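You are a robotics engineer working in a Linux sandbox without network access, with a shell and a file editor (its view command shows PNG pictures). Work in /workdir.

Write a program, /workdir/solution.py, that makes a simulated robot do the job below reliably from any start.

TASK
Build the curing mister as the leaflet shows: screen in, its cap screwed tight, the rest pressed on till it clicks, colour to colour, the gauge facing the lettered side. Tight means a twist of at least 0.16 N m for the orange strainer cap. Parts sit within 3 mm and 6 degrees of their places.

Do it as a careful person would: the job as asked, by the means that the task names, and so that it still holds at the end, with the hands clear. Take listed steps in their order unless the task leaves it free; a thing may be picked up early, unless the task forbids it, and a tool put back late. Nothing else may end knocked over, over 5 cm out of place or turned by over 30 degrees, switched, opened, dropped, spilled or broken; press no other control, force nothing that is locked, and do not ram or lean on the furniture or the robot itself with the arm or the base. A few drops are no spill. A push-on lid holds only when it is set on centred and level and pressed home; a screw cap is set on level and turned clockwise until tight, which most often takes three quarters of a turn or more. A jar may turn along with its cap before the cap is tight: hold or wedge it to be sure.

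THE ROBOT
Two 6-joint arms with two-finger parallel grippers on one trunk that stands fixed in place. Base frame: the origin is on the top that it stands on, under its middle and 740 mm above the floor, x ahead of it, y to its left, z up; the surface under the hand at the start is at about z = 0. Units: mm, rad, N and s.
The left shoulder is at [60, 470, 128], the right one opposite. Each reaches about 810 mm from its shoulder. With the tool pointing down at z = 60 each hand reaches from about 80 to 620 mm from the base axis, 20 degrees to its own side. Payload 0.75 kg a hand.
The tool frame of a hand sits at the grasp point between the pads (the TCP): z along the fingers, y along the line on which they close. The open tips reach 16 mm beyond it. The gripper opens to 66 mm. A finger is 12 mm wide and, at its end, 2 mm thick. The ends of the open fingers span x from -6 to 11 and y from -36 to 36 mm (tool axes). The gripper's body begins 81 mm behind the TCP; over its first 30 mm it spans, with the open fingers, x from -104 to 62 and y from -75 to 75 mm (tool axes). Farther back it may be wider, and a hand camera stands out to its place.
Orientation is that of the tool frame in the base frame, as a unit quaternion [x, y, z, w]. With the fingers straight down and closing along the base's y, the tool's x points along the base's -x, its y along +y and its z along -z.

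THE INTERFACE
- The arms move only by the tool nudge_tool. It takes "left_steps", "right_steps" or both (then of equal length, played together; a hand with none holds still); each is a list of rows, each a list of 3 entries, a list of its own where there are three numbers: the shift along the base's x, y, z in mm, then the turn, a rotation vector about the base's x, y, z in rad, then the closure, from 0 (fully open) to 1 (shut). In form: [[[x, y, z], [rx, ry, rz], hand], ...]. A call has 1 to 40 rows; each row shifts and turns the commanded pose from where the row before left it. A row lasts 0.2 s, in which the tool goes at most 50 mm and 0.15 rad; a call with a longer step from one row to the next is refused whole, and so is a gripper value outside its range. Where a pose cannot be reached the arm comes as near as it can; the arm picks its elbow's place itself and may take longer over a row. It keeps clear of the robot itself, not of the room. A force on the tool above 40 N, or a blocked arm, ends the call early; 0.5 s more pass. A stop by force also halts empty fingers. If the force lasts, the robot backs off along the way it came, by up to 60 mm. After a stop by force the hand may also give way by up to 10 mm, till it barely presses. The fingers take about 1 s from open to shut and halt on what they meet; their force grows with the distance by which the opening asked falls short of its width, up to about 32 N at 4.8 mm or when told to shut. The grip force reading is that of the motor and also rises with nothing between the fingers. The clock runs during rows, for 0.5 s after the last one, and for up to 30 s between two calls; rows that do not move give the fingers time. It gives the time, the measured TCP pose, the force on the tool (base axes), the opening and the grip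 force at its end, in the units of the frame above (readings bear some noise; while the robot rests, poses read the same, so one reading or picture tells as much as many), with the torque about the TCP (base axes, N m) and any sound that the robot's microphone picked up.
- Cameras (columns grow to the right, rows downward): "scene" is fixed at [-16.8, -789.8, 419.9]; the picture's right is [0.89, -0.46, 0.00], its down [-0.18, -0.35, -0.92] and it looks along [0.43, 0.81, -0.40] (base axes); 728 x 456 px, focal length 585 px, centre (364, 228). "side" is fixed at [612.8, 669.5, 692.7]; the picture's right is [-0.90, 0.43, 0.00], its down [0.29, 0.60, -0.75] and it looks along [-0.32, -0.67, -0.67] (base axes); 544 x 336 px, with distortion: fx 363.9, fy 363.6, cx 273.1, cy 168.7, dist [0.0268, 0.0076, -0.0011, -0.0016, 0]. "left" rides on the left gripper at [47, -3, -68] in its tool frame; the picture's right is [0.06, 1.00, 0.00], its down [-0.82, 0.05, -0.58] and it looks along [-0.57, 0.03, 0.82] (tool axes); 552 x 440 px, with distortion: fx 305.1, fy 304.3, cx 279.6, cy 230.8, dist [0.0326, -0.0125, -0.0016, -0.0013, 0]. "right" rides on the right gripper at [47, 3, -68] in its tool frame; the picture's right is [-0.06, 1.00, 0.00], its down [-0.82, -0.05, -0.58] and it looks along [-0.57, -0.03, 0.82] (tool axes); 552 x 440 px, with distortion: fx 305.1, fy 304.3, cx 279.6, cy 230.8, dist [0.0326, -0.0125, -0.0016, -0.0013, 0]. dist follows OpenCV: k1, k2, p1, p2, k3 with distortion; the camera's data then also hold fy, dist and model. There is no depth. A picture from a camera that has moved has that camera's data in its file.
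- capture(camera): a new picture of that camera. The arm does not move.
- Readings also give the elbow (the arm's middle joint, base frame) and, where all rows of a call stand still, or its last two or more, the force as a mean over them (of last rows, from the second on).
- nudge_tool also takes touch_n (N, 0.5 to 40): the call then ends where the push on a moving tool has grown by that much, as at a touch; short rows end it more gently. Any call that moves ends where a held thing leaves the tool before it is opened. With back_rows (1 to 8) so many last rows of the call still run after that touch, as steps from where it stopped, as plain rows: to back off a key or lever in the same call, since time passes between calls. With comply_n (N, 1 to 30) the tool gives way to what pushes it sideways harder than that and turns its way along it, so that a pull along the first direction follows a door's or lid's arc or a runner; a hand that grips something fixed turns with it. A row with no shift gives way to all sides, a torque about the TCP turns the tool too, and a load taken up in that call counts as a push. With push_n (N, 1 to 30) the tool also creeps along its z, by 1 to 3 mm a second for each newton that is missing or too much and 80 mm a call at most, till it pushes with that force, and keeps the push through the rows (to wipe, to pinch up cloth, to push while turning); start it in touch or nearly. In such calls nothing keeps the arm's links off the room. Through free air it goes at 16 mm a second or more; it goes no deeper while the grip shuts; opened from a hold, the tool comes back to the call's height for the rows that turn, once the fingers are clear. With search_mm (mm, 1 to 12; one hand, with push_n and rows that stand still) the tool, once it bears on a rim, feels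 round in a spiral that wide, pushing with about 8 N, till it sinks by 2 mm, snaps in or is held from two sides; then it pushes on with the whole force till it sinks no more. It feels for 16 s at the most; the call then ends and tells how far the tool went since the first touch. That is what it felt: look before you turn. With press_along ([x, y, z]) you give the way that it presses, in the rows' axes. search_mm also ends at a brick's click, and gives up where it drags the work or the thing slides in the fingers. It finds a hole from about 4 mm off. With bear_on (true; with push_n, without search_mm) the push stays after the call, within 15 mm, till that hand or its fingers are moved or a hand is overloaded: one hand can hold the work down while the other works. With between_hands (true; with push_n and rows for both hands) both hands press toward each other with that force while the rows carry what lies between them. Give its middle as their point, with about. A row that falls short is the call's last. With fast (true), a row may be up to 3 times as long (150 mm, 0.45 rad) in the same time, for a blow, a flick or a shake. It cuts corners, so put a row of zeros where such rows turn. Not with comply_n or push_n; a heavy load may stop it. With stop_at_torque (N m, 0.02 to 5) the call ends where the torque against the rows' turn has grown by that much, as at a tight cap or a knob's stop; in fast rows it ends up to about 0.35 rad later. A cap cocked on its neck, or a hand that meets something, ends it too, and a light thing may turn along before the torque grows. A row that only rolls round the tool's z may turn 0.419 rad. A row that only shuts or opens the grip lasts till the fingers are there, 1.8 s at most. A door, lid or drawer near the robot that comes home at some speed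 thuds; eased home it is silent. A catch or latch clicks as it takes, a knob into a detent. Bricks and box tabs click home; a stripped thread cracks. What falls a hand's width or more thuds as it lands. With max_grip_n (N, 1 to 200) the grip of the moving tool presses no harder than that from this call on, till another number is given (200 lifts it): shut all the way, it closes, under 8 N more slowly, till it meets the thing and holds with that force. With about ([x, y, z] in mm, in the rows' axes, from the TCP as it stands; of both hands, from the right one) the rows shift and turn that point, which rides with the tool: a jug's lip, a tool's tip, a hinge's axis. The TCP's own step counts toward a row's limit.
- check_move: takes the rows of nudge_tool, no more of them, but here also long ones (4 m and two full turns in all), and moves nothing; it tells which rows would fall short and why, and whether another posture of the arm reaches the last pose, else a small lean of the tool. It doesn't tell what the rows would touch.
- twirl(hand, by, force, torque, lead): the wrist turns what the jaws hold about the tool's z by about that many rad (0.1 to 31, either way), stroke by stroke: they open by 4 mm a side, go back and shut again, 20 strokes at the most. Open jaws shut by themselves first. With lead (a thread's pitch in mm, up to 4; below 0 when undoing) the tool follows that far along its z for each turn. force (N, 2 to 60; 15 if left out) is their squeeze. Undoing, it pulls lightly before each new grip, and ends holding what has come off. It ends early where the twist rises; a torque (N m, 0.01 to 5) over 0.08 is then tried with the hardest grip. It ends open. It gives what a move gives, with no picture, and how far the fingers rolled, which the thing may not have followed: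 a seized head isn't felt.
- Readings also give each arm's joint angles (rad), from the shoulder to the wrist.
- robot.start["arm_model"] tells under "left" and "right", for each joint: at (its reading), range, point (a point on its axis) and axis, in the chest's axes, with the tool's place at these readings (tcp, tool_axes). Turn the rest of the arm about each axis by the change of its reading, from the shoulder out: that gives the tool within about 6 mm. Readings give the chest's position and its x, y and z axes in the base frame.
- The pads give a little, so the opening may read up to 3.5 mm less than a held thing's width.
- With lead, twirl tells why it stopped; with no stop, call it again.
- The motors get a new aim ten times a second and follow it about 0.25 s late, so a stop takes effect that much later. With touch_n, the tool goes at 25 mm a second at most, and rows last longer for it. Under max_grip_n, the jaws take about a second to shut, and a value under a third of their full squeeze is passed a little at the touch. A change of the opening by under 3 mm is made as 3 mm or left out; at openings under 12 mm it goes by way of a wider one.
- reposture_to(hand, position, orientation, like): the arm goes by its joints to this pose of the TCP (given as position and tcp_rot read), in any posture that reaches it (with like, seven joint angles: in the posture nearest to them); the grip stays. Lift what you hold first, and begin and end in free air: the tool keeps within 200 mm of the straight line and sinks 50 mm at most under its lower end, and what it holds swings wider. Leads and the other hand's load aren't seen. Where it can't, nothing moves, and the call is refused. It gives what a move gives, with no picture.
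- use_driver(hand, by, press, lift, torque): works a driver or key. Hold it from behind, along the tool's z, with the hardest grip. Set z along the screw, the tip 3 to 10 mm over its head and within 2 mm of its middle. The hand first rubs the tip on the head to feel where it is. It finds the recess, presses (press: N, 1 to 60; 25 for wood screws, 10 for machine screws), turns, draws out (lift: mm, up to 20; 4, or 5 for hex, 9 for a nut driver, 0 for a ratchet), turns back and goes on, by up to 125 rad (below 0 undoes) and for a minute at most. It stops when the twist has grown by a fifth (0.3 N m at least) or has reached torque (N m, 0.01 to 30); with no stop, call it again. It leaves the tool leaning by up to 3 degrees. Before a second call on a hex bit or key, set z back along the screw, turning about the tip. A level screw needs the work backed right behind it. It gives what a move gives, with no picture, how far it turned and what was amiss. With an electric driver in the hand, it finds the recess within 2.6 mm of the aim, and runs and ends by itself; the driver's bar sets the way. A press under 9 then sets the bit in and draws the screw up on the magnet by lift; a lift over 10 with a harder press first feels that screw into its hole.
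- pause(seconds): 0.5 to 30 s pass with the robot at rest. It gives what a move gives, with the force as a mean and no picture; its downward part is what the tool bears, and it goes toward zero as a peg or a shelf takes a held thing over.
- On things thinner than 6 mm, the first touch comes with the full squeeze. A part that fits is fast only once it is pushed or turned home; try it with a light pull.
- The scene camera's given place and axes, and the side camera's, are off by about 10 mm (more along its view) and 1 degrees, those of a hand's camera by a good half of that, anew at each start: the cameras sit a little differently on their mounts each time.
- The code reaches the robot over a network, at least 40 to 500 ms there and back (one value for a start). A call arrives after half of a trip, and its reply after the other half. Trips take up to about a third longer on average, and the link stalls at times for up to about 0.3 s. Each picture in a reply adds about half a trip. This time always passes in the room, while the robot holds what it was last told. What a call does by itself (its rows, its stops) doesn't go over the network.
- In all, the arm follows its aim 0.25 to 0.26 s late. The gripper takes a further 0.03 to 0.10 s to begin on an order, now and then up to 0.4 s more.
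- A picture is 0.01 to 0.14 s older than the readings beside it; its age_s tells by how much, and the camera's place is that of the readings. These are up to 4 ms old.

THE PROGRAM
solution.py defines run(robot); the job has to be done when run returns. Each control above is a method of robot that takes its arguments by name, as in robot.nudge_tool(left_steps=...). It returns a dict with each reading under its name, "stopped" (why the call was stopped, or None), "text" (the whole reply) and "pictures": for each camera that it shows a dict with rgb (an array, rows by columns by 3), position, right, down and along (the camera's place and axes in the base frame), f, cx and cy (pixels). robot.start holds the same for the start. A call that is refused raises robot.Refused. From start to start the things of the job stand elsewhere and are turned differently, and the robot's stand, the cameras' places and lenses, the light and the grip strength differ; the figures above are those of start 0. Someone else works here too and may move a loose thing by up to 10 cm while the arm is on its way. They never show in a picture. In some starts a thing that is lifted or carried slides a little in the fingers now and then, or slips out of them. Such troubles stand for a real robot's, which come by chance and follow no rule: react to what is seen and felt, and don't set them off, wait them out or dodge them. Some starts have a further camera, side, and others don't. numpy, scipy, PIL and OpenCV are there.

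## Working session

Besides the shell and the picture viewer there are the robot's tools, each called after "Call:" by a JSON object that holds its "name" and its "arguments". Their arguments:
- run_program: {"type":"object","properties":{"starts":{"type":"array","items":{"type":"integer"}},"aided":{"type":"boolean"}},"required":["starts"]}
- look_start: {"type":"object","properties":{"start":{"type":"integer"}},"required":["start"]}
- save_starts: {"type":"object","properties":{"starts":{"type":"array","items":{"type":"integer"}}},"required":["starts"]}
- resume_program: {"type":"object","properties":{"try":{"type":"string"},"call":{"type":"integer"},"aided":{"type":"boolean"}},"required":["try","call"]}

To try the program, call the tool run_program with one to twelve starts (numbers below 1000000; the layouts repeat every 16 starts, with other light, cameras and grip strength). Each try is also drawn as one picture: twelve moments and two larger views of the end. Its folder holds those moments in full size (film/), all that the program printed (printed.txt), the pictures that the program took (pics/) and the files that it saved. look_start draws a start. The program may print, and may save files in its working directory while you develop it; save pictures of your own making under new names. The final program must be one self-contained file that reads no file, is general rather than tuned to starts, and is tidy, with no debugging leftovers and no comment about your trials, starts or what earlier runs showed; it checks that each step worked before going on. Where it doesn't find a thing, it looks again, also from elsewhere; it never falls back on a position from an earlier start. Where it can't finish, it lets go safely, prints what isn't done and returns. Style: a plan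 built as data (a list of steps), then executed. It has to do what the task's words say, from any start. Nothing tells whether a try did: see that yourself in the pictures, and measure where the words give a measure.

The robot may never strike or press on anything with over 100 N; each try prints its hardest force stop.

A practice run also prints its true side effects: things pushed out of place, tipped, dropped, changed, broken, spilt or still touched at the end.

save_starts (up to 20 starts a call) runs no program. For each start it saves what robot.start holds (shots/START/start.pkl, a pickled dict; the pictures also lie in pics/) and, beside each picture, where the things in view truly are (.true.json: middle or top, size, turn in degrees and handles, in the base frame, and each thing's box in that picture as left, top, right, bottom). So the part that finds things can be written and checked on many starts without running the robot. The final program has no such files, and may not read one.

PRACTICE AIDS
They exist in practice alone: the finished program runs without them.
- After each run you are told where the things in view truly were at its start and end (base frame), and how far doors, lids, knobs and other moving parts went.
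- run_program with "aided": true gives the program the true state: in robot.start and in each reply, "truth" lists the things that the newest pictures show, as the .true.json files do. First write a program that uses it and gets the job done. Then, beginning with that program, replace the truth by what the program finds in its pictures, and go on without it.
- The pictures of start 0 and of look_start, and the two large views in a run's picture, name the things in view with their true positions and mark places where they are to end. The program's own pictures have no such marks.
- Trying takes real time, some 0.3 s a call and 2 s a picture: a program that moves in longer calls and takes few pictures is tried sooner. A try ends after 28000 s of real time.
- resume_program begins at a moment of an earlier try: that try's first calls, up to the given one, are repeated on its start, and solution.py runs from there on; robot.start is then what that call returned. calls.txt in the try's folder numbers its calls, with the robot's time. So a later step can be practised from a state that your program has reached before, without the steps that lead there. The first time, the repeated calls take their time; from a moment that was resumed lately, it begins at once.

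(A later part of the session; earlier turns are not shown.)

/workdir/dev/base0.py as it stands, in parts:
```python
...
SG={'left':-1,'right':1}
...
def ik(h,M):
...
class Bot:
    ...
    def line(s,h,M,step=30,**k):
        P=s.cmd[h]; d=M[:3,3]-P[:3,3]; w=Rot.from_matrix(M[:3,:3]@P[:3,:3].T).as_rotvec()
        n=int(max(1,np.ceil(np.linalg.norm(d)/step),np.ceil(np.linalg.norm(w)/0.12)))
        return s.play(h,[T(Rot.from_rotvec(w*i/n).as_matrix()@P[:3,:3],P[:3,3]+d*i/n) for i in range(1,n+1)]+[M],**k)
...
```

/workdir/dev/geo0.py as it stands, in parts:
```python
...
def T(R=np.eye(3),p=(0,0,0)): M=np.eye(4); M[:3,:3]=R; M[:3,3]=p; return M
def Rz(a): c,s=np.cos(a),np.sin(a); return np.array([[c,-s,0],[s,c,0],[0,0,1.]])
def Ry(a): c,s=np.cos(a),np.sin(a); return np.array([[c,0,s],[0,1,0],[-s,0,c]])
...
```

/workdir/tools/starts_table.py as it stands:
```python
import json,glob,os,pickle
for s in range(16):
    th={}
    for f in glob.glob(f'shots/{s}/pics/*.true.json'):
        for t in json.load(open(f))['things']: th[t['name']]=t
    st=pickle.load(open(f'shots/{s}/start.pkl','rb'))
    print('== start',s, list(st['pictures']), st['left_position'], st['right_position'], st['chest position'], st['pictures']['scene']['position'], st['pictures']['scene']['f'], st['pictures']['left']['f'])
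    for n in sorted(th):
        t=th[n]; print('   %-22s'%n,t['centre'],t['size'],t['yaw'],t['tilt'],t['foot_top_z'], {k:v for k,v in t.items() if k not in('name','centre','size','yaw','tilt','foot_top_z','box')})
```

```bash
cd /workdir && python3 tools/starts_table.py
```

```text
== start 0 ['scene', 'right', 'left', 'side'] [286.2, 49.6, 262.0] [314.3, -162.9, 256.5] [0.0, -0.2, 128.1] [ -16.8 -789.8  419.9] 584.6 305.1
   black drain cap        [161.0, 304.0, 10.0] [19.0, 19.0, 20.0] 162.0 0 [0.0, 20.0] {}
   blue hose tail         [509.0, 308.0, 22.0] [21.0, 21.0, 46.0] 107.0 97 [9.0, 35.0] {}
   green nozzle           [454.0, -282.0, 22.0] [19.0, 19.0, 28.0] -172.0 90 [12.0, 31.0] {}
   green riser            [413.0, -245.0, 76.0] [21.0, 21.0, 128.0] -90.0 0 [12.0, 140.0] {}
   green tap knob         [269.0, -347.0, 26.0] [29.0, 29.0, 27.0] -13.0 0 [12.0, 39.0] {}
   mister block           [371.0, 174.0, 36.0] [300.0, 110.0, 47.0] -179.0 0 [12.0, 59.0] {}
   mister ware board      [353.0, 50.0, 12.0] [840.0, 330.0, 24.0] -90.0 0 [0.0, 24.0] {}
   orange strainer cap    [259.0, 392.0, 33.0] [42.0, 42.0, 42.0] 71.0 0 [12.0, 54.0] {}
   pressure gauge         [386.0, 285.0, 22.0] [40.0, 21.0, 60.0] -53.0 91 [11.0, 33.0] {}
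   red nozzle             [480.0, -338.0, 22.0] [19.0, 19.0, 28.0] 60.0 90 [12.0, 31.0] {}
   red riser              [355.0, -176.0, 22.0] [21.0, 21.0, 78.0] -179.0 92 [10.0, 33.0] {}
   red tap knob           [195.0, -386.0, 14.0] [29.0, 29.0, 27.0] 1.0 0 [0.0, 27.0] {}
   strainer screen        [162.0, 213.0, 21.0] [23.0, 23.0, 42.0] 159.0 0 [0.0, 42.0] {}
   yellow nozzle          [326.0, -397.0, 10.0] [19.0, 19.0, 28.0] -112.0 90 [-2.0, 22.0] {}
   yellow riser           [413.0, -315.0, 64.0] [21.0, 21.0, 103.0] -90.0 0 [12.0, 115.0] {}
   yellow tap knob        [292.0, -187.0, 26.0] [29.0, 29.0, 27.0] 21.0 0 [12.0, 39.0] {}
== start 1 ['scene', 'right', 'left', 'side'] [332.6, 122.2, 231.3] [264.6, -118.6, 285.1] [0.0, -0.0, 128.3] [  600.4 -1147.5   573.7] 626.4 305.1
   black drain cap        [237.0, 326.0, 22.0] [19.0, 19.0, 20.0] 109.0 0 [12.0, 32.0] {}
   blue hose tail         [497.0, 350.0, 22.0] [21.0, 21.0, 46.0] 132.0 97 [8.0, 35.0] {}
   green nozzle           [450.0, -190.0, 22.0] [19.0, 19.0, 28.0] -145.0 90 [12.0, 31.0] {}
   green riser            [413.0, -245.0, 76.0] [21.0, 21.0, 128.0] -90.0 0 [12.0, 140.0] {}
   green tap knob         [311.0, -388.0, 14.0] [29.0, 29.0, 27.0] -170.0 0 [0.0, 27.0] {}
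   mister block           [356.0, 97.0, 36.0] [300.0, 110.0, 47.0] -70.0 0 [12.0, 59.0] {}
   mister ware board      [353.0, 50.0, 12.0] [840.0, 330.0, 24.0] -90.0 0 [0.0, 24.0] {}
   orange strainer cap    [137.0, 337.0, 21.0] [42.0, 42.0, 42.0] -86.0 90 [-5.0, 48.0] {}
   pressure gauge         [483.0, 290.0, 22.0] [40.0, 21.0, 60.0] -30.0 91 [11.0, 33.0] {}
   red nozzle             [455.0, -349.0, 22.0] [19.0, 19.0, 28.0] -59.0 90 [12.0, 31.0] {}
   red riser              [493.0, -343.0, 22.0] [21.0, 21.0, 78.0] 110.0 92 [10.0, 33.0] {}
   red tap knob           [285.0, -330.0, 26.0] [29.0, 29.0, 27.0] -173.0 0 [12.0, 39.0] {}
   strainer screen        [337.0, 467.0, 33.0] [23.0, 23.0, 42.0] 178.0 0 [12.0, 54.0] {}
   yellow nozzle          [498.0, -244.0, 22.0] [19.0, 19.0, 28.0] -124.0 90 [12.0, 31.0] {}
   yellow riser           [413.0, -315.0, 64.0] [21.0, 21.0, 103.0] -90.0 0 [12.0, 115.0] {}
   yellow tap knob        [159.0, -207.0, 14.0] [29.0, 29.0, 27.0] -153.0 0 [0.0, 27.0] {}
== start 2 ['scene', 'right', 'left', 'side'] [282.7, 67.6, 277.4] [362.5, -209.3, 232.0] [0.0, 0.1, 127.9] [  97.  -849.2  418.7] 523.8 305.1
   black drain cap        [267.0, 312.0, 22.0] [19.0, 19.0, 20.0] -117.0 0 [12.0, 32.0] {}
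   blue hose tail         [499.0, 372.0, 22.0] [21.0, 21.0, 46.0] -72.0 97 [8.0, 35.0] {}
   green nozzle           [378.0, -365.0, 22.0] [19.0, 19.0, 28.0] -104.0 90 [12.0, 31.0] {}
   green riser            [413.0, -245.0, 76.0] [21.0, 21.0, 128.0] -90.0 0 [12.0, 140.0] {}
   green tap knob         [275.0, -282.0, 26.0] [29.0, 29.0, 27.0] 25.0 0 [12.0, 39.0] {}
   mister block           [371.0, 68.0, 36.0] [300.0, 110.0, 47.0] -179.0 0 [12.0, 59.0] {}
   mister ware board      [353.0, 50.0, 12.0] [840.0, 330.0, 24.0] -90.0 0 [0.0, 24.0] {}
   orange strainer cap    [192.0, 323.0, 33.0] [42.0, 42.0, 42.0] 110.0 0 [12.0, 54.0] {}
   pressure gauge         [436.0, 377.0, 22.0] [40.0, 21.0, 60.0] 60.0 91 [11.0, 33.0] {}
   red nozzle             [495.0, -305.0, 22.0] [19.0, 19.0, 28.0] -1.0 90 [12.0, 31.0] {}
   red riser              [472.0, -230.0, 22.0] [21.0, 21.0, 78.0] 123.0 92 [10.0, 33.0] {}
   red tap knob           [252.0, -413.0, 14.0] [29.0, 29.0, 27.0] -100.0 180 [0.0, 27.0] {}
   strainer screen        [326.0, 397.0, 33.0] [23.0, 23.0, 42.0] -166.0 0 [12.0, 54.0] {}
   yellow nozzle          [395.0, -181.0, 22.0] [19.0, 19.0, 28.0] -87.0 90 [12.0, 31.0] {}
   yellow riser           [413.0, -315.0, 64.0] [21.0, 21.0, 103.0] -90.0 0 [12.0, 115.0] {}
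   yellow tap knob        [174.0, -223.0, 14.0] [29.0, 29.0, 27.0] -34.0 0 [0.0, 27.0] {}
== start 3 ['scene', 'right', 'left', 'side'] [283.0, 65.3, 265.4] [309.9, -172.2, 280.5] [-0.1, -0.0, 128.0] [-181.2 -702.2  421.6] 626.4 305.1
   black drain cap        [171.0, 288.0, 10.0] [19.0, 19.0, 20.0] 96.0 0 [0.0, 20.0] {}
   blue hose tail         [406.0, 349.0, 22.0] [21.0, 21.0, 46.0] -130.0 97 [6.0, 38.0] {}
   green nozzle           [457.0, -233.0, 22.0] [19.0, 19.0, 28.0] 118.0 90 [10.0, 34.0] {}
   green riser            [413.0, -245.0, 76.0] [21.0, 21.0, 128.0] -90.0 0 [12.0, 140.0] {}
   green tap knob         [309.0, -310.0, 26.0] [29.0, 29.0, 27.0] -32.0 0 [12.0, 39.0] {}
   mister block           [323.0, 78.0, 36.0] [300.0, 110.0, 47.0] -172.0 0 [12.0, 59.0] {}
   mister ware board      [353.0, 50.0, 12.0] [840.0, 330.0, 24.0] -90.0 0 [0.0, 24.0] {}
   orange strainer cap    [194.0, 341.0, 33.0] [42.0, 42.0, 42.0] -133.0 0 [12.0, 54.0] {}
   pressure gauge         [401.0, 400.0, 22.0] [40.0, 21.0, 60.0] -120.0 91 [11.0, 33.0] {}
   red nozzle             [485.0, -301.0, 21.0] [19.0, 19.0, 28.0] 94.0 90 [11.0, 32.0] {}
   red riser              [338.0, -380.0, 16.0] [21.0, 21.0, 78.0] -59.0 105 [-8.0, 40.0] {}
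   red tap knob           [213.0, -281.0, 26.0] [29.0, 29.0, 27.0] -30.0 0 [12.0, 39.0] {}
   strainer screen        [314.0, 375.0, 33.0] [23.0, 23.0, 42.0] 136.0 0 [12.0, 54.0] {}
   yellow nozzle          [500.0, -185.0, 22.0] [19.0, 19.0, 28.0] 116.0 90 [10.0, 33.0] {}
   yellow riser           [413.0, -315.0, 64.0] [21.0, 21.0, 103.0] -90.0 0 [12.0, 115.0] {}
   yellow tap knob        [99.0, -68.0, 14.0] [29.0, 29.0, 27.0] -130.0 94 [-3.0, 32.0] {}
== start 4 ['scene', 'right', 'left', 'side'] [340.5, 98.2, 231.9] [334.2, -251.1, 233.0] [-0.0, -0.0, 128.1] [ 138.3 -874.7  497.8] 626.4 305.1
   black drain cap        [233.0, 263.0, 22.0] [19.0, 19.0, 20.0] -2.0 0 [12.0, 32.0] {}
   blue hose tail         [363.0, 320.0, 22.0] [21.0, 21.0, 46.0] -138.0 97 [7.0, 36.0] {}
   green nozzle           [360.0, -210.0, 21.0] [19.0, 19.0, 28.0] -115.0 90 [11.0, 32.0] {}
   green riser            [413.0, -245.0, 76.0] [21.0, 21.0, 128.0] -90.0 0 [12.0, 140.0] {}
   green tap knob         [314.0, -291.0, 26.0] [29.0, 29.0, 27.0] -58.0 0 [12.0, 39.0] {}
   mister block           [376.0, 28.0, 36.0] [300.0, 110.0, 47.0] 89.0 0 [12.0, 59.0] {}
   mister ware board      [353.0, 50.0, 12.0] [840.0, 330.0, 24.0] -90.0 0 [0.0, 24.0] {}
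   orange strainer cap    [245.0, 421.0, 33.0] [42.0, 42.0, 42.0] 82.0 0 [12.0, 54.0] {}
   pressure gauge         [443.0, 363.0, 22.0] [40.0, 21.0, 60.0] 124.0 91 [11.0, 33.0] {}
   red nozzle             [552.0, -239.0, 10.0] [19.0, 19.0, 28.0] 71.0 90 [-3.0, 22.0] {}
   red riser              [380.0, -358.0, 22.0] [21.0, 21.0, 78.0] -84.0 92 [9.0, 35.0] {}
   red tap knob           [249.0, -260.0, 26.0] [29.0, 29.0, 27.0] -150.0 0 [12.0, 39.0] {}
   strainer screen        [156.0, 221.0, 11.0] [23.0, 23.0, 42.0] -88.0 90 [-5.0, 27.0] {}
   yellow nozzle          [469.0, -447.0, 10.0] [19.0, 19.0, 28.0] -95.0 90 [-4.0, 23.0] {}
   yellow riser           [413.0, -315.0, 64.0] [21.0, 21.0, 103.0] -90.0 0 [12.0, 115.0] {}
   yellow tap knob        [244.0, -118.0, 26.0] [29.0, 29.0, 27.0] -162.0 0 [12.0, 39.0] {}
== start 5 ['scene', 'right', 'left', 'side'] [338.5, 105.7, 231.9] [363.3, -207.3, 232.3] [0.1, -0.1, 127.9] [-80.8  -8.1 644. ] 301.2 305.1
   black drain cap        [241.0, 421.0, 22.0] [19.0, 19.0, 20.0] -103.0 0 [12.0, 32.0] {}
   blue hose tail         [380.0, 288.0, 22.0] [21.0, 21.0, 46.0] -111.0 97 [9.0, 35.0] {}
   green nozzle           [389.0, -375.0, 22.0] [19.0, 19.0, 28.0] -147.0 90 [12.0, 31.0] {}
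   green riser            [413.0, -255.0, 76.0] [21.0, 21.0, 128.0] -90.0 0 [12.0, 140.0] {}
   green tap knob         [284.0, -295.0, 26.0] [29.0, 29.0, 27.0] 52.0 0 [12.0, 39.0] {}
   mister block           [375.0, 56.0, 36.0] [300.0, 110.0, 47.0] 50.0 0 [12.0, 59.0] {}
   mister ware board      [355.0, 40.0, 12.0] [840.0, 330.0, 24.0] -90.0 0 [0.0, 24.0] {}
   orange strainer cap    [156.0, 282.0, 21.0] [42.0, 42.0, 42.0] -86.0 89 [-9.0, 51.0] {}
   pressure gauge         [472.0, 301.0, 22.0] [40.0, 21.0, 60.0] 156.0 91 [11.0, 33.0] {}
   red nozzle             [462.0, -232.0, 22.0] [19.0, 19.0, 28.0] 4.0 90 [12.0, 31.0] {}
   red riser              [469.0, -291.0, 22.0] [21.0, 21.0, 78.0] -141.0 92 [10.0, 33.0] {}
   red tap knob           [203.0, -302.0, 26.0] [29.0, 29.0, 27.0] -82.0 0 [12.0, 39.0] {}
   strainer screen        [370.0, 439.0, 33.0] [23.0, 23.0, 42.0] 159.0 0 [12.0, 54.0] {}
   yellow nozzle          [378.0, -218.0, 22.0] [19.0, 19.0, 28.0] -115.0 90 [12.0, 31.0] {}
   yellow riser           [413.0, -325.0, 64.0] [21.0, 21.0, 103.0] -90.0 0 [12.0, 115.0] {}
   yellow tap knob        [282.0, -131.0, 26.0] [29.0, 29.0, 27.0] 119.0 0 [12.0, 39.0] {}
== start 6 ['scene', 'right', 'left', 'side'] [333.1, 121.6, 231.9] [316.8, -159.1, 261.1] [0.0, 0.0, 128.0] [  590.6 -1145.4   442.8] 626.4 305.1
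   black drain cap        [162.0, 284.0, 10.0] [19.0, 19.0, 20.0] 119.0 0 [0.0, 20.0] {}
   blue hose tail         [436.0, 347.0, 22.0] [21.0, 21.0, 46.0] 31.0 97 [5.0, 38.0] {}
   green nozzle           [313.0, -118.0, 21.0] [19.0, 19.0, 28.0] 155.0 90 [11.0, 32.0] {}
   green riser            [413.0, -245.0, 76.0] [21.0, 21.0, 128.0] -90.0 0 [12.0, 140.0] {}
   green tap knob         [302.0, -252.0, 26.0] [29.0, 29.0, 27.0] -26.0 0 [12.0, 39.0] {}
   mister block           [323.0, 22.0, 36.0] [300.0, 110.0, 47.0] -163.0 0 [12.0, 59.0] {}
   mister ware board      [353.0, 50.0, 12.0] [840.0, 330.0, 24.0] -90.0 0 [0.0, 24.0] {}
   orange strainer cap    [309.0, 427.0, 33.0] [42.0, 42.0, 42.0] -111.0 0 [12.0, 54.0] {}
   pressure gauge         [447.0, 274.0, 22.0] [40.0, 21.0, 60.0] -176.0 91 [11.0, 33.0] {}
   red nozzle             [375.0, -215.0, 21.0] [19.0, 19.0, 28.0] 156.0 90 [11.0, 32.0] {}
   red riser              [531.0, -179.0, 16.0] [21.0, 21.0, 78.0] 120.0 105 [-6.0, 38.0] {}
   red tap knob           [169.0, -265.0, 14.0] [29.0, 29.0, 27.0] 86.0 94 [-7.0, 36.0] {}
   strainer screen        [200.0, 199.0, 33.0] [23.0, 23.0, 42.0] -23.0 0 [12.0, 54.0] {}
   yellow nozzle          [427.0, -354.0, 21.0] [19.0, 19.0, 28.0] -169.0 90 [11.0, 32.0] {}
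   yellow riser           [413.0, -315.0, 64.0] [21.0, 21.0, 103.0] -90.0 0 [12.0, 115.0] {}
   yellow tap knob        [206.0, -150.0, 26.0] [29.0, 29.0, 27.0] -4.0 0 [12.0, 39.0] {}
== start 7 ['scene', 'right', 'left', 'side'] [329.9, 130.3, 257.6] [317.2, -157.0, 232.7] [0.0, -0.1, 127.9] [   28.5 -1104.7   582.2] 626.4 305.1
   black drain cap        [282.0, 308.0, 22.0] [19.0, 19.0, 20.0] -40.0 0 [12.0, 32.0] {}
   blue hose tail         [514.0, 375.0, 22.0] [21.0, 21.0, 46.0] -105.0 97 [8.0, 35.0] {}
   green nozzle           [488.0, -313.0, 22.0] [19.0, 19.0, 28.0] -138.0 90 [12.0, 31.0] {}
   green riser            [415.0, -243.0, 76.0] [21.0, 21.0, 128.0] -90.0 0 [12.0, 140.0] {}
   green tap knob         [292.0, -365.0, 26.0] [29.0, 29.0, 27.0] -107.0 0 [12.0, 39.0] {}
   mister block           [342.0, 100.0, 36.0] [300.0, 110.0, 47.0] -16.0 0 [12.0, 59.0] {}
   mister ware board      [355.0, 52.0, 12.0] [840.0, 330.0, 24.0] -90.0 0 [0.0, 24.0] {}
   orange strainer cap    [289.0, 418.0, 33.0] [42.0, 42.0, 42.0] 76.0 0 [12.0, 54.0] {}
   pressure gauge         [500.0, 296.0, 22.0] [40.0, 21.0, 60.0] -109.0 91 [11.0, 33.0] {}
   red nozzle             [333.0, -229.0, 22.0] [19.0, 19.0, 28.0] 146.0 90 [12.0, 31.0] {}
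   red riser              [346.0, -317.0, 22.0] [21.0, 21.0, 78.0] 149.0 92 [10.0, 33.0] {}
   red tap knob           [216.0, -244.0, 26.0] [29.0, 29.0, 27.0] 158.0 0 [12.0, 39.0] {}
   strainer screen        [245.0, 224.0, 33.0] [23.0, 23.0, 42.0] 36.0 0 [12.0, 54.0] {}
   yellow nozzle          [495.0, -191.0, 22.0] [19.0, 19.0, 28.0] 169.0 90 [12.0, 31.0] {}
   yellow riser           [416.0, -313.0, 64.0] [21.0, 21.0, 103.0] -90.0 0 [12.0, 115.0] {}
   yellow tap knob        [252.0, -81.0, 26.0] [29.0, 29.0, 27.0] 10.0 0 [12.0, 39.0] {}
== start 8 ['scene', 'right', 'left', 'side'] [337.3, 108.4, 231.3] [311.6, -168.4, 232.9] [-0.0, -0.2, 128.0] [-270.7 -528.8  526.7] 584.7 305.1
   black drain cap        [237.0, 316.0, 22.0] [19.0, 19.0, 20.0] -6.0 0 [12.0, 32.0] {}
   blue hose tail         [524.0, 301.0, 18.0] [21.0, 21.0, 46.0] -32.0 122 [-5.0, 40.0] {}
   green nozzle           [405.0, -198.0, 21.0] [19.0, 19.0, 28.0] -150.0 90 [11.0, 32.0] {}
   green riser            [413.0, -245.0, 76.0] [21.0, 21.0, 128.0] -90.0 0 [12.0, 140.0] {}
   green tap knob         [248.0, -294.0, 26.0] [29.0, 29.0, 27.0] 127.0 0 [12.0, 39.0] {}
   mister block           [335.0, 80.0, 36.0] [300.0, 110.0, 47.0] -58.0 0 [12.0, 59.0] {}
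   mister ware board      [353.0, 50.0, 12.0] [840.0, 330.0, 24.0] -90.0 0 [0.0, 24.0] {}
   orange strainer cap    [216.0, 372.0, 33.0] [42.0, 42.0, 42.0] -148.0 0 [12.0, 54.0] {}
   pressure gauge         [397.0, 311.0, 22.0] [40.0, 21.0, 60.0] -97.0 91 [11.0, 33.0] {}
   red nozzle             [515.0, -187.0, 21.0] [19.0, 19.0, 28.0] -171.0 90 [11.0, 32.0] {}
   red riser              [480.0, -202.0, 22.0] [21.0, 21.0, 78.0] -101.0 92 [9.0, 35.0] {}
   red tap knob           [269.0, -361.0, 26.0] [29.0, 29.0, 27.0] 120.0 0 [12.0, 39.0] {}
   strainer screen        [356.0, 438.0, 33.0] [23.0, 23.0, 42.0] -2.0 0 [12.0, 54.0] {}
   yellow nozzle          [370.0, -282.0, 22.0] [19.0, 19.0, 28.0] 162.0 90 [10.0, 33.0] {}
   yellow riser           [413.0, -315.0, 64.0] [21.0, 21.0, 103.0] -90.0 0 [12.0, 115.0] {}
   yellow tap knob        [166.0, -111.0, 14.0] [29.0, 29.0, 27.0] -166.0 0 [0.0, 27.0] {}
== start 9 ['scene', 'right', 'left', 'side'] [343.5, 89.6, 263.7] [314.2, -163.1, 232.5] [0.1, 0.0, 128.0] [ 305.4 -898.3  391.4] 548.3 305.1
   black drain cap        [289.0, 312.0, 22.0] [19.0, 19.0, 20.0] 8.0 0 [12.0, 32.0] {}
   blue hose tail         [414.0, 397.0, 22.0] [21.0, 21.0, 46.0] 3.0 97 [9.0, 35.0] {}
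   green nozzle           [338.0, -197.0, 22.0] [19.0, 19.0, 28.0] 147.0 90 [12.0, 31.0] {}
   green riser            [413.0, -245.0, 76.0] [21.0, 21.0, 128.0] -90.0 0 [12.0, 140.0] {}
   green tap knob         [291.0, -250.0, 26.0] [29.0, 29.0, 27.0] -36.0 0 [12.0, 39.0] {}
   mister block           [401.0, 55.0, 36.0] [300.0, 110.0, 47.0] 79.0 0 [12.0, 59.0] {}
   mister ware board      [353.0, 50.0, 12.0] [840.0, 330.0, 24.0] -90.0 0 [0.0, 24.0] {}
   orange strainer cap    [142.0, 283.0, 21.0] [42.0, 42.0, 42.0] -96.0 90 [-1.0, 43.0] {}
   pressure gauge         [483.0, 292.0, 22.0] [40.0, 21.0, 60.0] 161.0 91 [11.0, 33.0] {}
   red nozzle             [472.0, -360.0, 22.0] [19.0, 19.0, 28.0] 18.0 90 [12.0, 31.0] {}
   red riser              [397.0, -355.0, 20.0] [21.0, 21.0, 78.0] -36.0 95 [5.0, 35.0] {}
   red tap knob           [163.0, -250.0, 14.0] [29.0, 29.0, 27.0] -101.0 0 [0.0, 27.0] {}
   strainer screen        [268.0, 204.0, 33.0] [23.0, 23.0, 42.0] -103.0 0 [12.0, 54.0] {}
   yellow nozzle          [428.0, -413.0, 9.0] [19.0, 19.0, 28.0] 41.0 90 [-3.0, 22.0] {}
   yellow riser           [413.0, -315.0, 64.0] [21.0, 21.0, 103.0] -90.0 0 [12.0, 115.0] {}
   yellow tap knob        [166.0, -178.0, 14.0] [29.0, 29.0, 27.0] 103.0 0 [0.0, 27.0] {}
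== start 10 ['scene', 'right', 'left', 'side'] [352.2, 38.4, 230.5] [394.7, -326.6, 233.2] [-0.0, -0.1, 128.1] [ 128.  -837.9  443.9] 626.4 305.1
   black drain cap        [190.0, 300.0, 22.0] [19.0, 19.0, 20.0] 65.0 0 [12.0, 32.0] {}
   blue hose tail         [497.0, 296.0, 22.0] [21.0, 21.0, 46.0] -37.0 97 [8.0, 35.0] {}
   green nozzle           [477.0, -319.0, 21.0] [19.0, 19.0, 28.0] -155.0 90 [11.0, 32.0] {}
   green riser            [413.0, -245.0, 76.0] [21.0, 21.0, 128.0] -90.0 0 [12.0, 140.0] {}
   green tap knob         [159.0, -230.0, 14.0] [29.0, 29.0, 27.0] -117.0 0 [0.0, 27.0] {}
   mister block           [432.0, 14.0, 36.0] [300.0, 110.0, 47.0] -83.0 0 [12.0, 59.0] {}
   mister ware board      [353.0, 50.0, 12.0] [840.0, 330.0, 24.0] -90.0 0 [0.0, 24.0] {}
   orange strainer cap    [269.0, 291.0, 33.0] [42.0, 42.0, 42.0] 30.0 0 [12.0, 54.0] {}
   pressure gauge         [374.0, 345.0, 22.0] [40.0, 21.0, 60.0] -5.0 91 [11.0, 33.0] {}
   red nozzle             [480.0, -261.0, 21.0] [19.0, 19.0, 28.0] -88.0 90 [11.0, 32.0] {}
   red riser              [397.0, -380.0, 17.0] [21.0, 21.0, 78.0] -153.0 79 [-4.0, 38.0] {}
   red tap knob           [240.0, -265.0, 26.0] [29.0, 29.0, 27.0] -35.0 0 [12.0, 39.0] {}
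   strainer screen        [252.0, 222.0, 33.0] [23.0, 23.0, 42.0] 162.0 0 [12.0, 54.0] {}
   yellow nozzle          [354.0, -363.0, 21.0] [19.0, 19.0, 28.0] -55.0 90 [11.0, 32.0] {}
   yellow riser           [413.0, -315.0, 64.0] [21.0, 21.0, 103.0] -90.0 0 [12.0, 115.0] {}
   yellow tap knob        [165.0, -120.0, 14.0] [29.0, 29.0, 27.0] 87.0 0 [0.0, 27.0] {}
== start 11 ['scene', 'right', 'left', 'side'] [345.5, 78.9, 231.0] [305.7, -179.3, 262.2] [-0.0, 0.2, 127.9] [ 138.4 -893.   509.8] 626.4 305.1
   black drain cap        [169.0, 345.0, 9.0] [19.0, 19.0, 20.0] 78.0 90 [-1.0, 20.0] {}
   blue hose tail         [465.0, 317.0, 22.0] [21.0, 21.0, 46.0] 175.0 97 [7.0, 36.0] {}
   green nozzle           [432.0, -181.0, 22.0] [19.0, 19.0, 28.0] 173.0 90 [12.0, 31.0] {}
   green riser            [413.0, -245.0, 76.0] [21.0, 21.0, 128.0] -90.0 0 [12.0, 140.0] {}
   green tap knob         [163.0, -264.0, 14.0] [29.0, 29.0, 27.0] -152.0 0 [0.0, 27.0] {}
   mister block           [324.0, 3.0, 36.0] [300.0, 110.0, 47.0] 178.0 0 [12.0, 59.0] {}
   mister ware board      [353.0, 50.0, 12.0] [840.0, 330.0, 24.0] -90.0 0 [0.0, 24.0] {}
   orange strainer cap    [285.0, 328.0, 33.0] [42.0, 42.0, 42.0] -64.0 0 [12.0, 54.0] {}
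   pressure gauge         [509.0, 381.0, 22.0] [40.0, 21.0, 60.0] -121.0 90 [12.0, 33.0] {}
   red nozzle             [396.0, -402.0, 9.0] [19.0, 19.0, 28.0] -120.0 90 [-1.0, 20.0] {}
   red riser              [499.0, -365.0, 20.0] [21.0, 21.0, 78.0] -59.0 74 [-1.0, 42.0] {}
   red tap knob           [323.0, -455.0, 14.0] [29.0, 29.0, 27.0] -156.0 180 [0.0, 27.0] {}
   strainer screen        [158.0, 197.0, 11.0] [23.0, 23.0, 42.0] 90.0 90 [-4.0, 27.0] {}
   yellow nozzle          [476.0, -319.0, 21.0] [19.0, 19.0, 28.0] -109.0 90 [11.0, 32.0] {}
   yellow riser           [413.0, -315.0, 64.0] [21.0, 21.0, 103.0] -90.0 0 [12.0, 115.0] {}
   yellow tap knob        [219.0, -192.0, 26.0] [29.0, 29.0, 27.0] 176.0 0 [12.0, 39.0] {}
== start 12 ['scene', 'right', 'left', 'side'] [332.0, 125.8, 261.8] [312.9, -165.8, 232.7] [-0.1, -0.1, 128.0] [  581.8 -1183.1   417. ] 626.4 305.1
   black drain cap        [297.0, 281.0, 22.0] [19.0, 19.0, 20.0] 0.0 0 [12.0, 32.0] {}
   blue hose tail         [483.0, 386.0, 22.0] [21.0, 21.0, 46.0] 119.0 97 [7.0, 36.0] {}
   green nozzle           [481.0, -288.0, 21.0] [19.0, 19.0, 28.0] 112.0 90 [11.0, 32.0] {}
   green riser            [413.0, -245.0, 76.0] [21.0, 21.0, 128.0] -90.0 0 [12.0, 140.0] {}
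   green tap knob         [134.0, -326.0, 14.0] [29.0, 29.0, 27.0] -5.0 180 [0.0, 27.0] {}
   mister block           [437.0, 69.0, 36.0] [300.0, 110.0, 47.0] -97.0 0 [12.0, 59.0] {}
   mister ware board      [353.0, 50.0, 12.0] [840.0, 330.0, 24.0] -90.0 0 [0.0, 24.0] {}
   orange strainer cap    [223.0, 274.0, 33.0] [42.0, 42.0, 42.0] -89.0 0 [12.0, 54.0] {}
   pressure gauge         [503.0, 282.0, 22.0] [40.0, 21.0, 60.0] -65.0 91 [11.0, 33.0] {}
   red nozzle             [363.0, -200.0, 21.0] [19.0, 19.0, 28.0] 43.0 90 [11.0, 32.0] {}
   red riser              [499.0, -251.0, 21.0] [21.0, 21.0, 78.0] -88.0 94 [6.0, 36.0] {}
   red tap knob           [322.0, -251.0, 26.0] [29.0, 29.0, 27.0] -86.0 0 [12.0, 39.0] {}
   strainer screen        [344.0, 308.0, 33.0] [23.0, 23.0, 42.0] 99.0 0 [12.0, 54.0] {}
   yellow nozzle          [466.0, -368.0, 22.0] [19.0, 19.0, 28.0] 134.0 91 [10.0, 33.0] {}
   yellow riser           [413.0, -315.0, 64.0] [21.0, 21.0, 103.0] -90.0 0 [12.0, 115.0] {}
   yellow tap knob        [162.0, -220.0, 14.0] [29.0, 29.0, 27.0] 15.0 0 [0.0, 27.0] {}
== start 13 ['scene', 'right', 'left', 'side'] [290.0, 15.4, 231.1] [270.0, -229.8, 319.0] [0.1, -0.2, 127.9] [-286.3 -565.1  509.8] 592.6 305.1
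   black drain cap        [284.0, 359.0, 22.0] [19.0, 19.0, 20.0] 127.0 0 [12.0, 32.0] {}
   blue hose tail         [496.0, 339.0, 22.0] [21.0, 21.0, 46.0] -133.0 97 [7.0, 36.0] {}
   green nozzle           [335.0, -297.0, 21.0] [19.0, 19.0, 28.0] -121.0 90 [11.0, 32.0] {}
   green riser            [413.0, -245.0, 76.0] [21.0, 21.0, 128.0] -90.0 0 [12.0, 140.0] {}
   green tap knob         [257.0, -318.0, 26.0] [29.0, 29.0, 27.0] 69.0 0 [12.0, 39.0] {}
   mister block           [360.0, 7.0, 36.0] [300.0, 110.0, 47.0] -22.0 0 [12.0, 59.0] {}
   mister ware board      [353.0, 50.0, 12.0] [840.0, 330.0, 24.0] -90.0 0 [0.0, 24.0] {}
   orange strainer cap    [208.0, 315.0, 33.0] [42.0, 42.0, 42.0] -119.0 0 [12.0, 54.0] {}
   pressure gauge         [434.0, 342.0, 22.0] [40.0, 21.0, 60.0] -179.0 91 [11.0, 33.0] {}
   red nozzle             [326.0, -336.0, 21.0] [19.0, 19.0, 28.0] -48.0 90 [11.0, 32.0] {}
   red riser              [531.0, -247.0, 16.0] [21.0, 21.0, 78.0] 83.0 80 [-4.0, 37.0] {}
   red tap knob           [164.0, -260.0, 14.0] [29.0, 29.0, 27.0] 25.0 0 [0.0, 27.0] {}
   strainer screen        [356.0, 431.0, 33.0] [23.0, 23.0, 42.0] 161.0 0 [12.0, 54.0] {}
   yellow nozzle          [497.0, -355.0, 21.0] [19.0, 19.0, 28.0] -103.0 90 [11.0, 32.0] {}
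   yellow riser           [413.0, -315.0, 64.0] [21.0, 21.0, 103.0] -90.0 0 [12.0, 115.0] {}
   yellow tap knob        [229.0, -167.0, 26.0] [29.0, 29.0, 27.0] 44.0 0 [12.0, 39.0] {}
== start 14 ['scene', 'right', 'left', 'side'] [342.6, 91.0, 231.5] [311.6, -169.5, 232.9] [0.0, -0.0, 128.0] [ 272.  -844.   345.7] 626.4 305.1
   black drain cap        [224.0, 378.0, 22.0] [19.0, 19.0, 20.0] 172.0 0 [12.0, 32.0] {}
   blue hose tail         [385.0, 360.0, 22.0] [21.0, 21.0, 46.0] -86.0 97 [8.0, 35.0] {}
   green nozzle           [480.0, -201.0, 22.0] [19.0, 19.0, 28.0] 173.0 90 [12.0, 31.0] {}
   green riser            [413.0, -245.0, 76.0] [21.0, 21.0, 128.0] -90.0 0 [12.0, 140.0] {}
   green tap knob         [273.0, -333.0, 26.0] [29.0, 29.0, 27.0] 126.0 0 [12.0, 39.0] {}
   mister block           [350.0, 85.0, 36.0] [300.0, 110.0, 47.0] 98.0 0 [12.0, 59.0] {}
   mister ware board      [353.0, 50.0, 12.0] [840.0, 330.0, 24.0] -90.0 0 [0.0, 24.0] {}
   orange strainer cap    [263.0, 328.0, 33.0] [42.0, 42.0, 42.0] -15.0 0 [12.0, 54.0] {}
   pressure gauge         [452.0, 371.0, 22.0] [40.0, 21.0, 60.0] -135.0 91 [11.0, 33.0] {}
   red nozzle             [428.0, -352.0, 22.0] [19.0, 19.0, 28.0] 173.0 90 [12.0, 31.0] {}
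   red riser              [368.0, -330.0, 22.0] [21.0, 21.0, 78.0] -87.0 92 [10.0, 33.0] {}
   red tap knob           [311.0, -260.0, 26.0] [29.0, 29.0, 27.0] 37.0 0 [12.0, 39.0] {}
   strainer screen        [194.0, 252.0, 33.0] [23.0, 23.0, 42.0] -115.0 0 [12.0, 54.0] {}
   yellow nozzle          [487.0, -320.0, 22.0] [19.0, 19.0, 28.0] -174.0 90 [12.0, 31.0] {}
   yellow riser           [413.0, -315.0, 64.0] [21.0, 21.0, 103.0] -90.0 0 [12.0, 115.0] {}
   yellow tap knob        [226.0, -142.0, 26.0] [29.0, 29.0, 27.0] -112.0 0 [12.0, 39.0] {}
== start 15 ['scene', 'right', 'left', 'side'] [289.1, 24.1, 230.9] [313.6, -277.0, 271.3] [0.1, -0.1, 128.0] [ -159.8 -1119.2   510.7] 626.4 305.1
   black drain cap        [212.0, 332.0, 22.0] [19.0, 19.0, 20.0] 148.0 0 [12.0, 32.0] {}
   blue hose tail         [418.0, 318.0, 22.0] [21.0, 21.0, 46.0] -112.0 97 [7.0, 36.0] {}
   green nozzle           [347.0, -341.0, 21.0] [19.0, 19.0, 28.0] -160.0 90 [11.0, 32.0] {}
   green riser            [410.0, -234.0, 76.0] [21.0, 21.0, 128.0] -90.0 0 [12.0, 140.0] {}
   green tap knob         [271.0, -417.0, 14.0] [29.0, 29.0, 27.0] -133.0 180 [0.0, 27.0] {}
   mister block           [324.0, -35.0, 36.0] [300.0, 110.0, 47.0] 178.0 0 [12.0, 59.0] {}
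   mister ware board      [352.0, 61.0, 12.0] [840.0, 330.0, 24.0] -90.0 0 [0.0, 24.0] {}
   orange strainer cap    [261.0, 452.0, 33.0] [42.0, 42.0, 42.0] 146.0 0 [12.0, 54.0] {}
   pressure gauge         [514.0, 402.0, 22.0] [40.0, 21.0, 60.0] -59.0 90 [12.0, 33.0] {}
   red nozzle             [489.0, -270.0, 21.0] [19.0, 19.0, 28.0] 144.0 90 [11.0, 32.0] {}
   red riser              [466.0, -345.0, 20.0] [21.0, 21.0, 78.0] -164.0 95 [5.0, 36.0] {}
   red tap knob           [223.0, -307.0, 26.0] [29.0, 29.0, 27.0] -99.0 0 [12.0, 39.0] {}
   strainer screen        [196.0, 203.0, 33.0] [23.0, 23.0, 42.0] -164.0 0 [12.0, 54.0] {}
   yellow nozzle          [349.0, -282.0, 21.0] [19.0, 19.0, 28.0] -135.0 90 [11.0, 32.0] {}
   yellow riser           [410.0, -304.0, 64.0] [21.0, 21.0, 103.0] -90.0 0 [12.0, 115.0] {}
   yellow tap knob        [122.0, -202.0, 14.0] [29.0, 29.0, 27.0] -168.0 94 [-3.0, 32.0] {}
```

```bash
cd /workdir && cat > tools/plot.py <<'EOF'
import numpy as np, cv2
COL=[(200,0,0),(0,0,220),(0,150,0),(0,140,220),(160,0,160),(120,120,0),(0,0,0)]
def panel(series,title='',w=400,h=260,lines=True):
    im=np.full((h,w,3),255,np.uint8)
    xs=np.concatenate([np.asarray(s[0],float) for s in series]); ys=np.concatenate([np.asarray(s[1],float) for s in series])
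    x0,x1,y0,y1=xs.min(),xs.max()+1e-9,ys.min(),ys.max()+1e-9
    f=lambda x,y:np.c_[45+(np.asarray(x)-x0)/(x1-x0)*(w-55),h-20-(np.asarray(y)-y0)/(y1-y0)*(h-40)].astype(np.int32)
    if y0<0<y1: cv2.line(im,tuple(f([x0],[0])[0]),tuple(f([x1],[0])[0]),(200,200,200))
    if x0<0<x1: cv2.line(im,tuple(f([0],[y0])[0]),tuple(f([0],[y1])[0]),(200,200,200))
    for i,s in enumerate(series):
        p=f(s[0],s[1])
        if lines: cv2.polylines(im,[p],False,COL[i%7],1,cv2.LINE_AA)
        for q in p: cv2.circle(im,tuple(q),2,COL[i%7],-1)
    t=lambda s,p:cv2.putText(im,s,p,0,.38,(0,0,0),1,cv2.LINE_AA)
    t(title,(50,12)); t('%.3g'%y1,(2,25)); t('%.3g'%y0,(2,h-20)); t('%.3g'%x0,(40,h-5)); t('%.3g'%x1,(w-40,h-5))
    return im
def grid(ps,cols,out='view/m.png'):
    while len(ps)%cols: ps.append(np.full_like(ps[0],255))
    cv2.imwrite(out,np.vstack([np.hstack(ps[i:i+cols]) for i in range(0,len(ps),cols)]))
EOF
cat > dev/sid.py <<'EOF'
import sys; sys.path[:0]=['dev','tools']
from geo0 import *
import base0 as K
from plot import *
np.set_printoptions(linewidth=200,suppress=True,precision=2)
def frames(h,q):
    s=K.SG[h]; S=np.array([60,-470*s,128.]); A=Rz(s*q[0]); e=S+K.L1*(A@Ry(q[1]+K.DELTA))[:,2]; B=A@Ry(q[1]+q[2]); w=e+K.L2*B[:,2]; C=B@Rz(s*q[3]); R=C@Ry(q[4])@Rz(s*q[5])
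    ax=np.array([[0,0,s],A[:,1],A[:,1],s*B[:,2],C[:,1],s*R[:,2]]); pt=np.array([S,S,e,w,w,w]); tcp=w+K.L3*R[:,2]
    return np.c_[np.cross(ax,tcp-pt),ax].T
run,h=sys.argv[1],sys.argv[2]
L=pickle.load(open(f'runs/{run}/log.pkl','rb'))
tag=[e['tag'] for e in L]
q=np.array([K.ik(h,T(Rot.from_quat(e['r'][h+'_tcp_rot']).as_matrix(),e['r'][h+'_position'])) for e in L])
qj=np.array([np.delete(e['r'][h+'_joint angles'],2) for e in L])
qc=np.array([K.ik(h,e['cmd'][h]) for e in L])
mt=np.array([frames(h,a).T@np.r_[np.array(e['r'][h+'_contact_force'])/1000,e['r'][h+'_torque']] for a,e in zip(q,L)])
print(np.degrees(q-qj).std(0),np.degrees(q-qj).mean(0))
go=[i for i,t in enumerate(tag) if t=='go']+[len(L)]
P=[]
for j in range(6):
    P.append(panel([(np.degrees(qc[a:a+41,j]-qc[a,j]),np.degrees(qj[a:a+41,j]-qc[a,j])) for a in go[:-1]],f'q{j} vs cmd',330,230))
for j in range(6):
    P.append(panel([(np.arange(b-a),np.degrees(qc[a:b,j]-qj[a:b,j])) for a,b in zip(go,go[1:])],f'cmd-q {j}',330,230))
for j in range(6):
    P.append(panel([(np.degrees(qc[a:b,j]-qj[a:b,j]),mt[a:b,j]) for a,b in zip(go,go[1:])],f'torque {j} vs cmd-q',330,230,False))
grid([P[j+6*k] for k in range(3) for j in range(6)],6)
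EOF
python3 dev/sid.py 007_start6 right
```

```text
[0.04 0.05 0.06 0.07 0.07 0.08] [-0.   -0.02  0.03  0.   -0.06  0.05]
```

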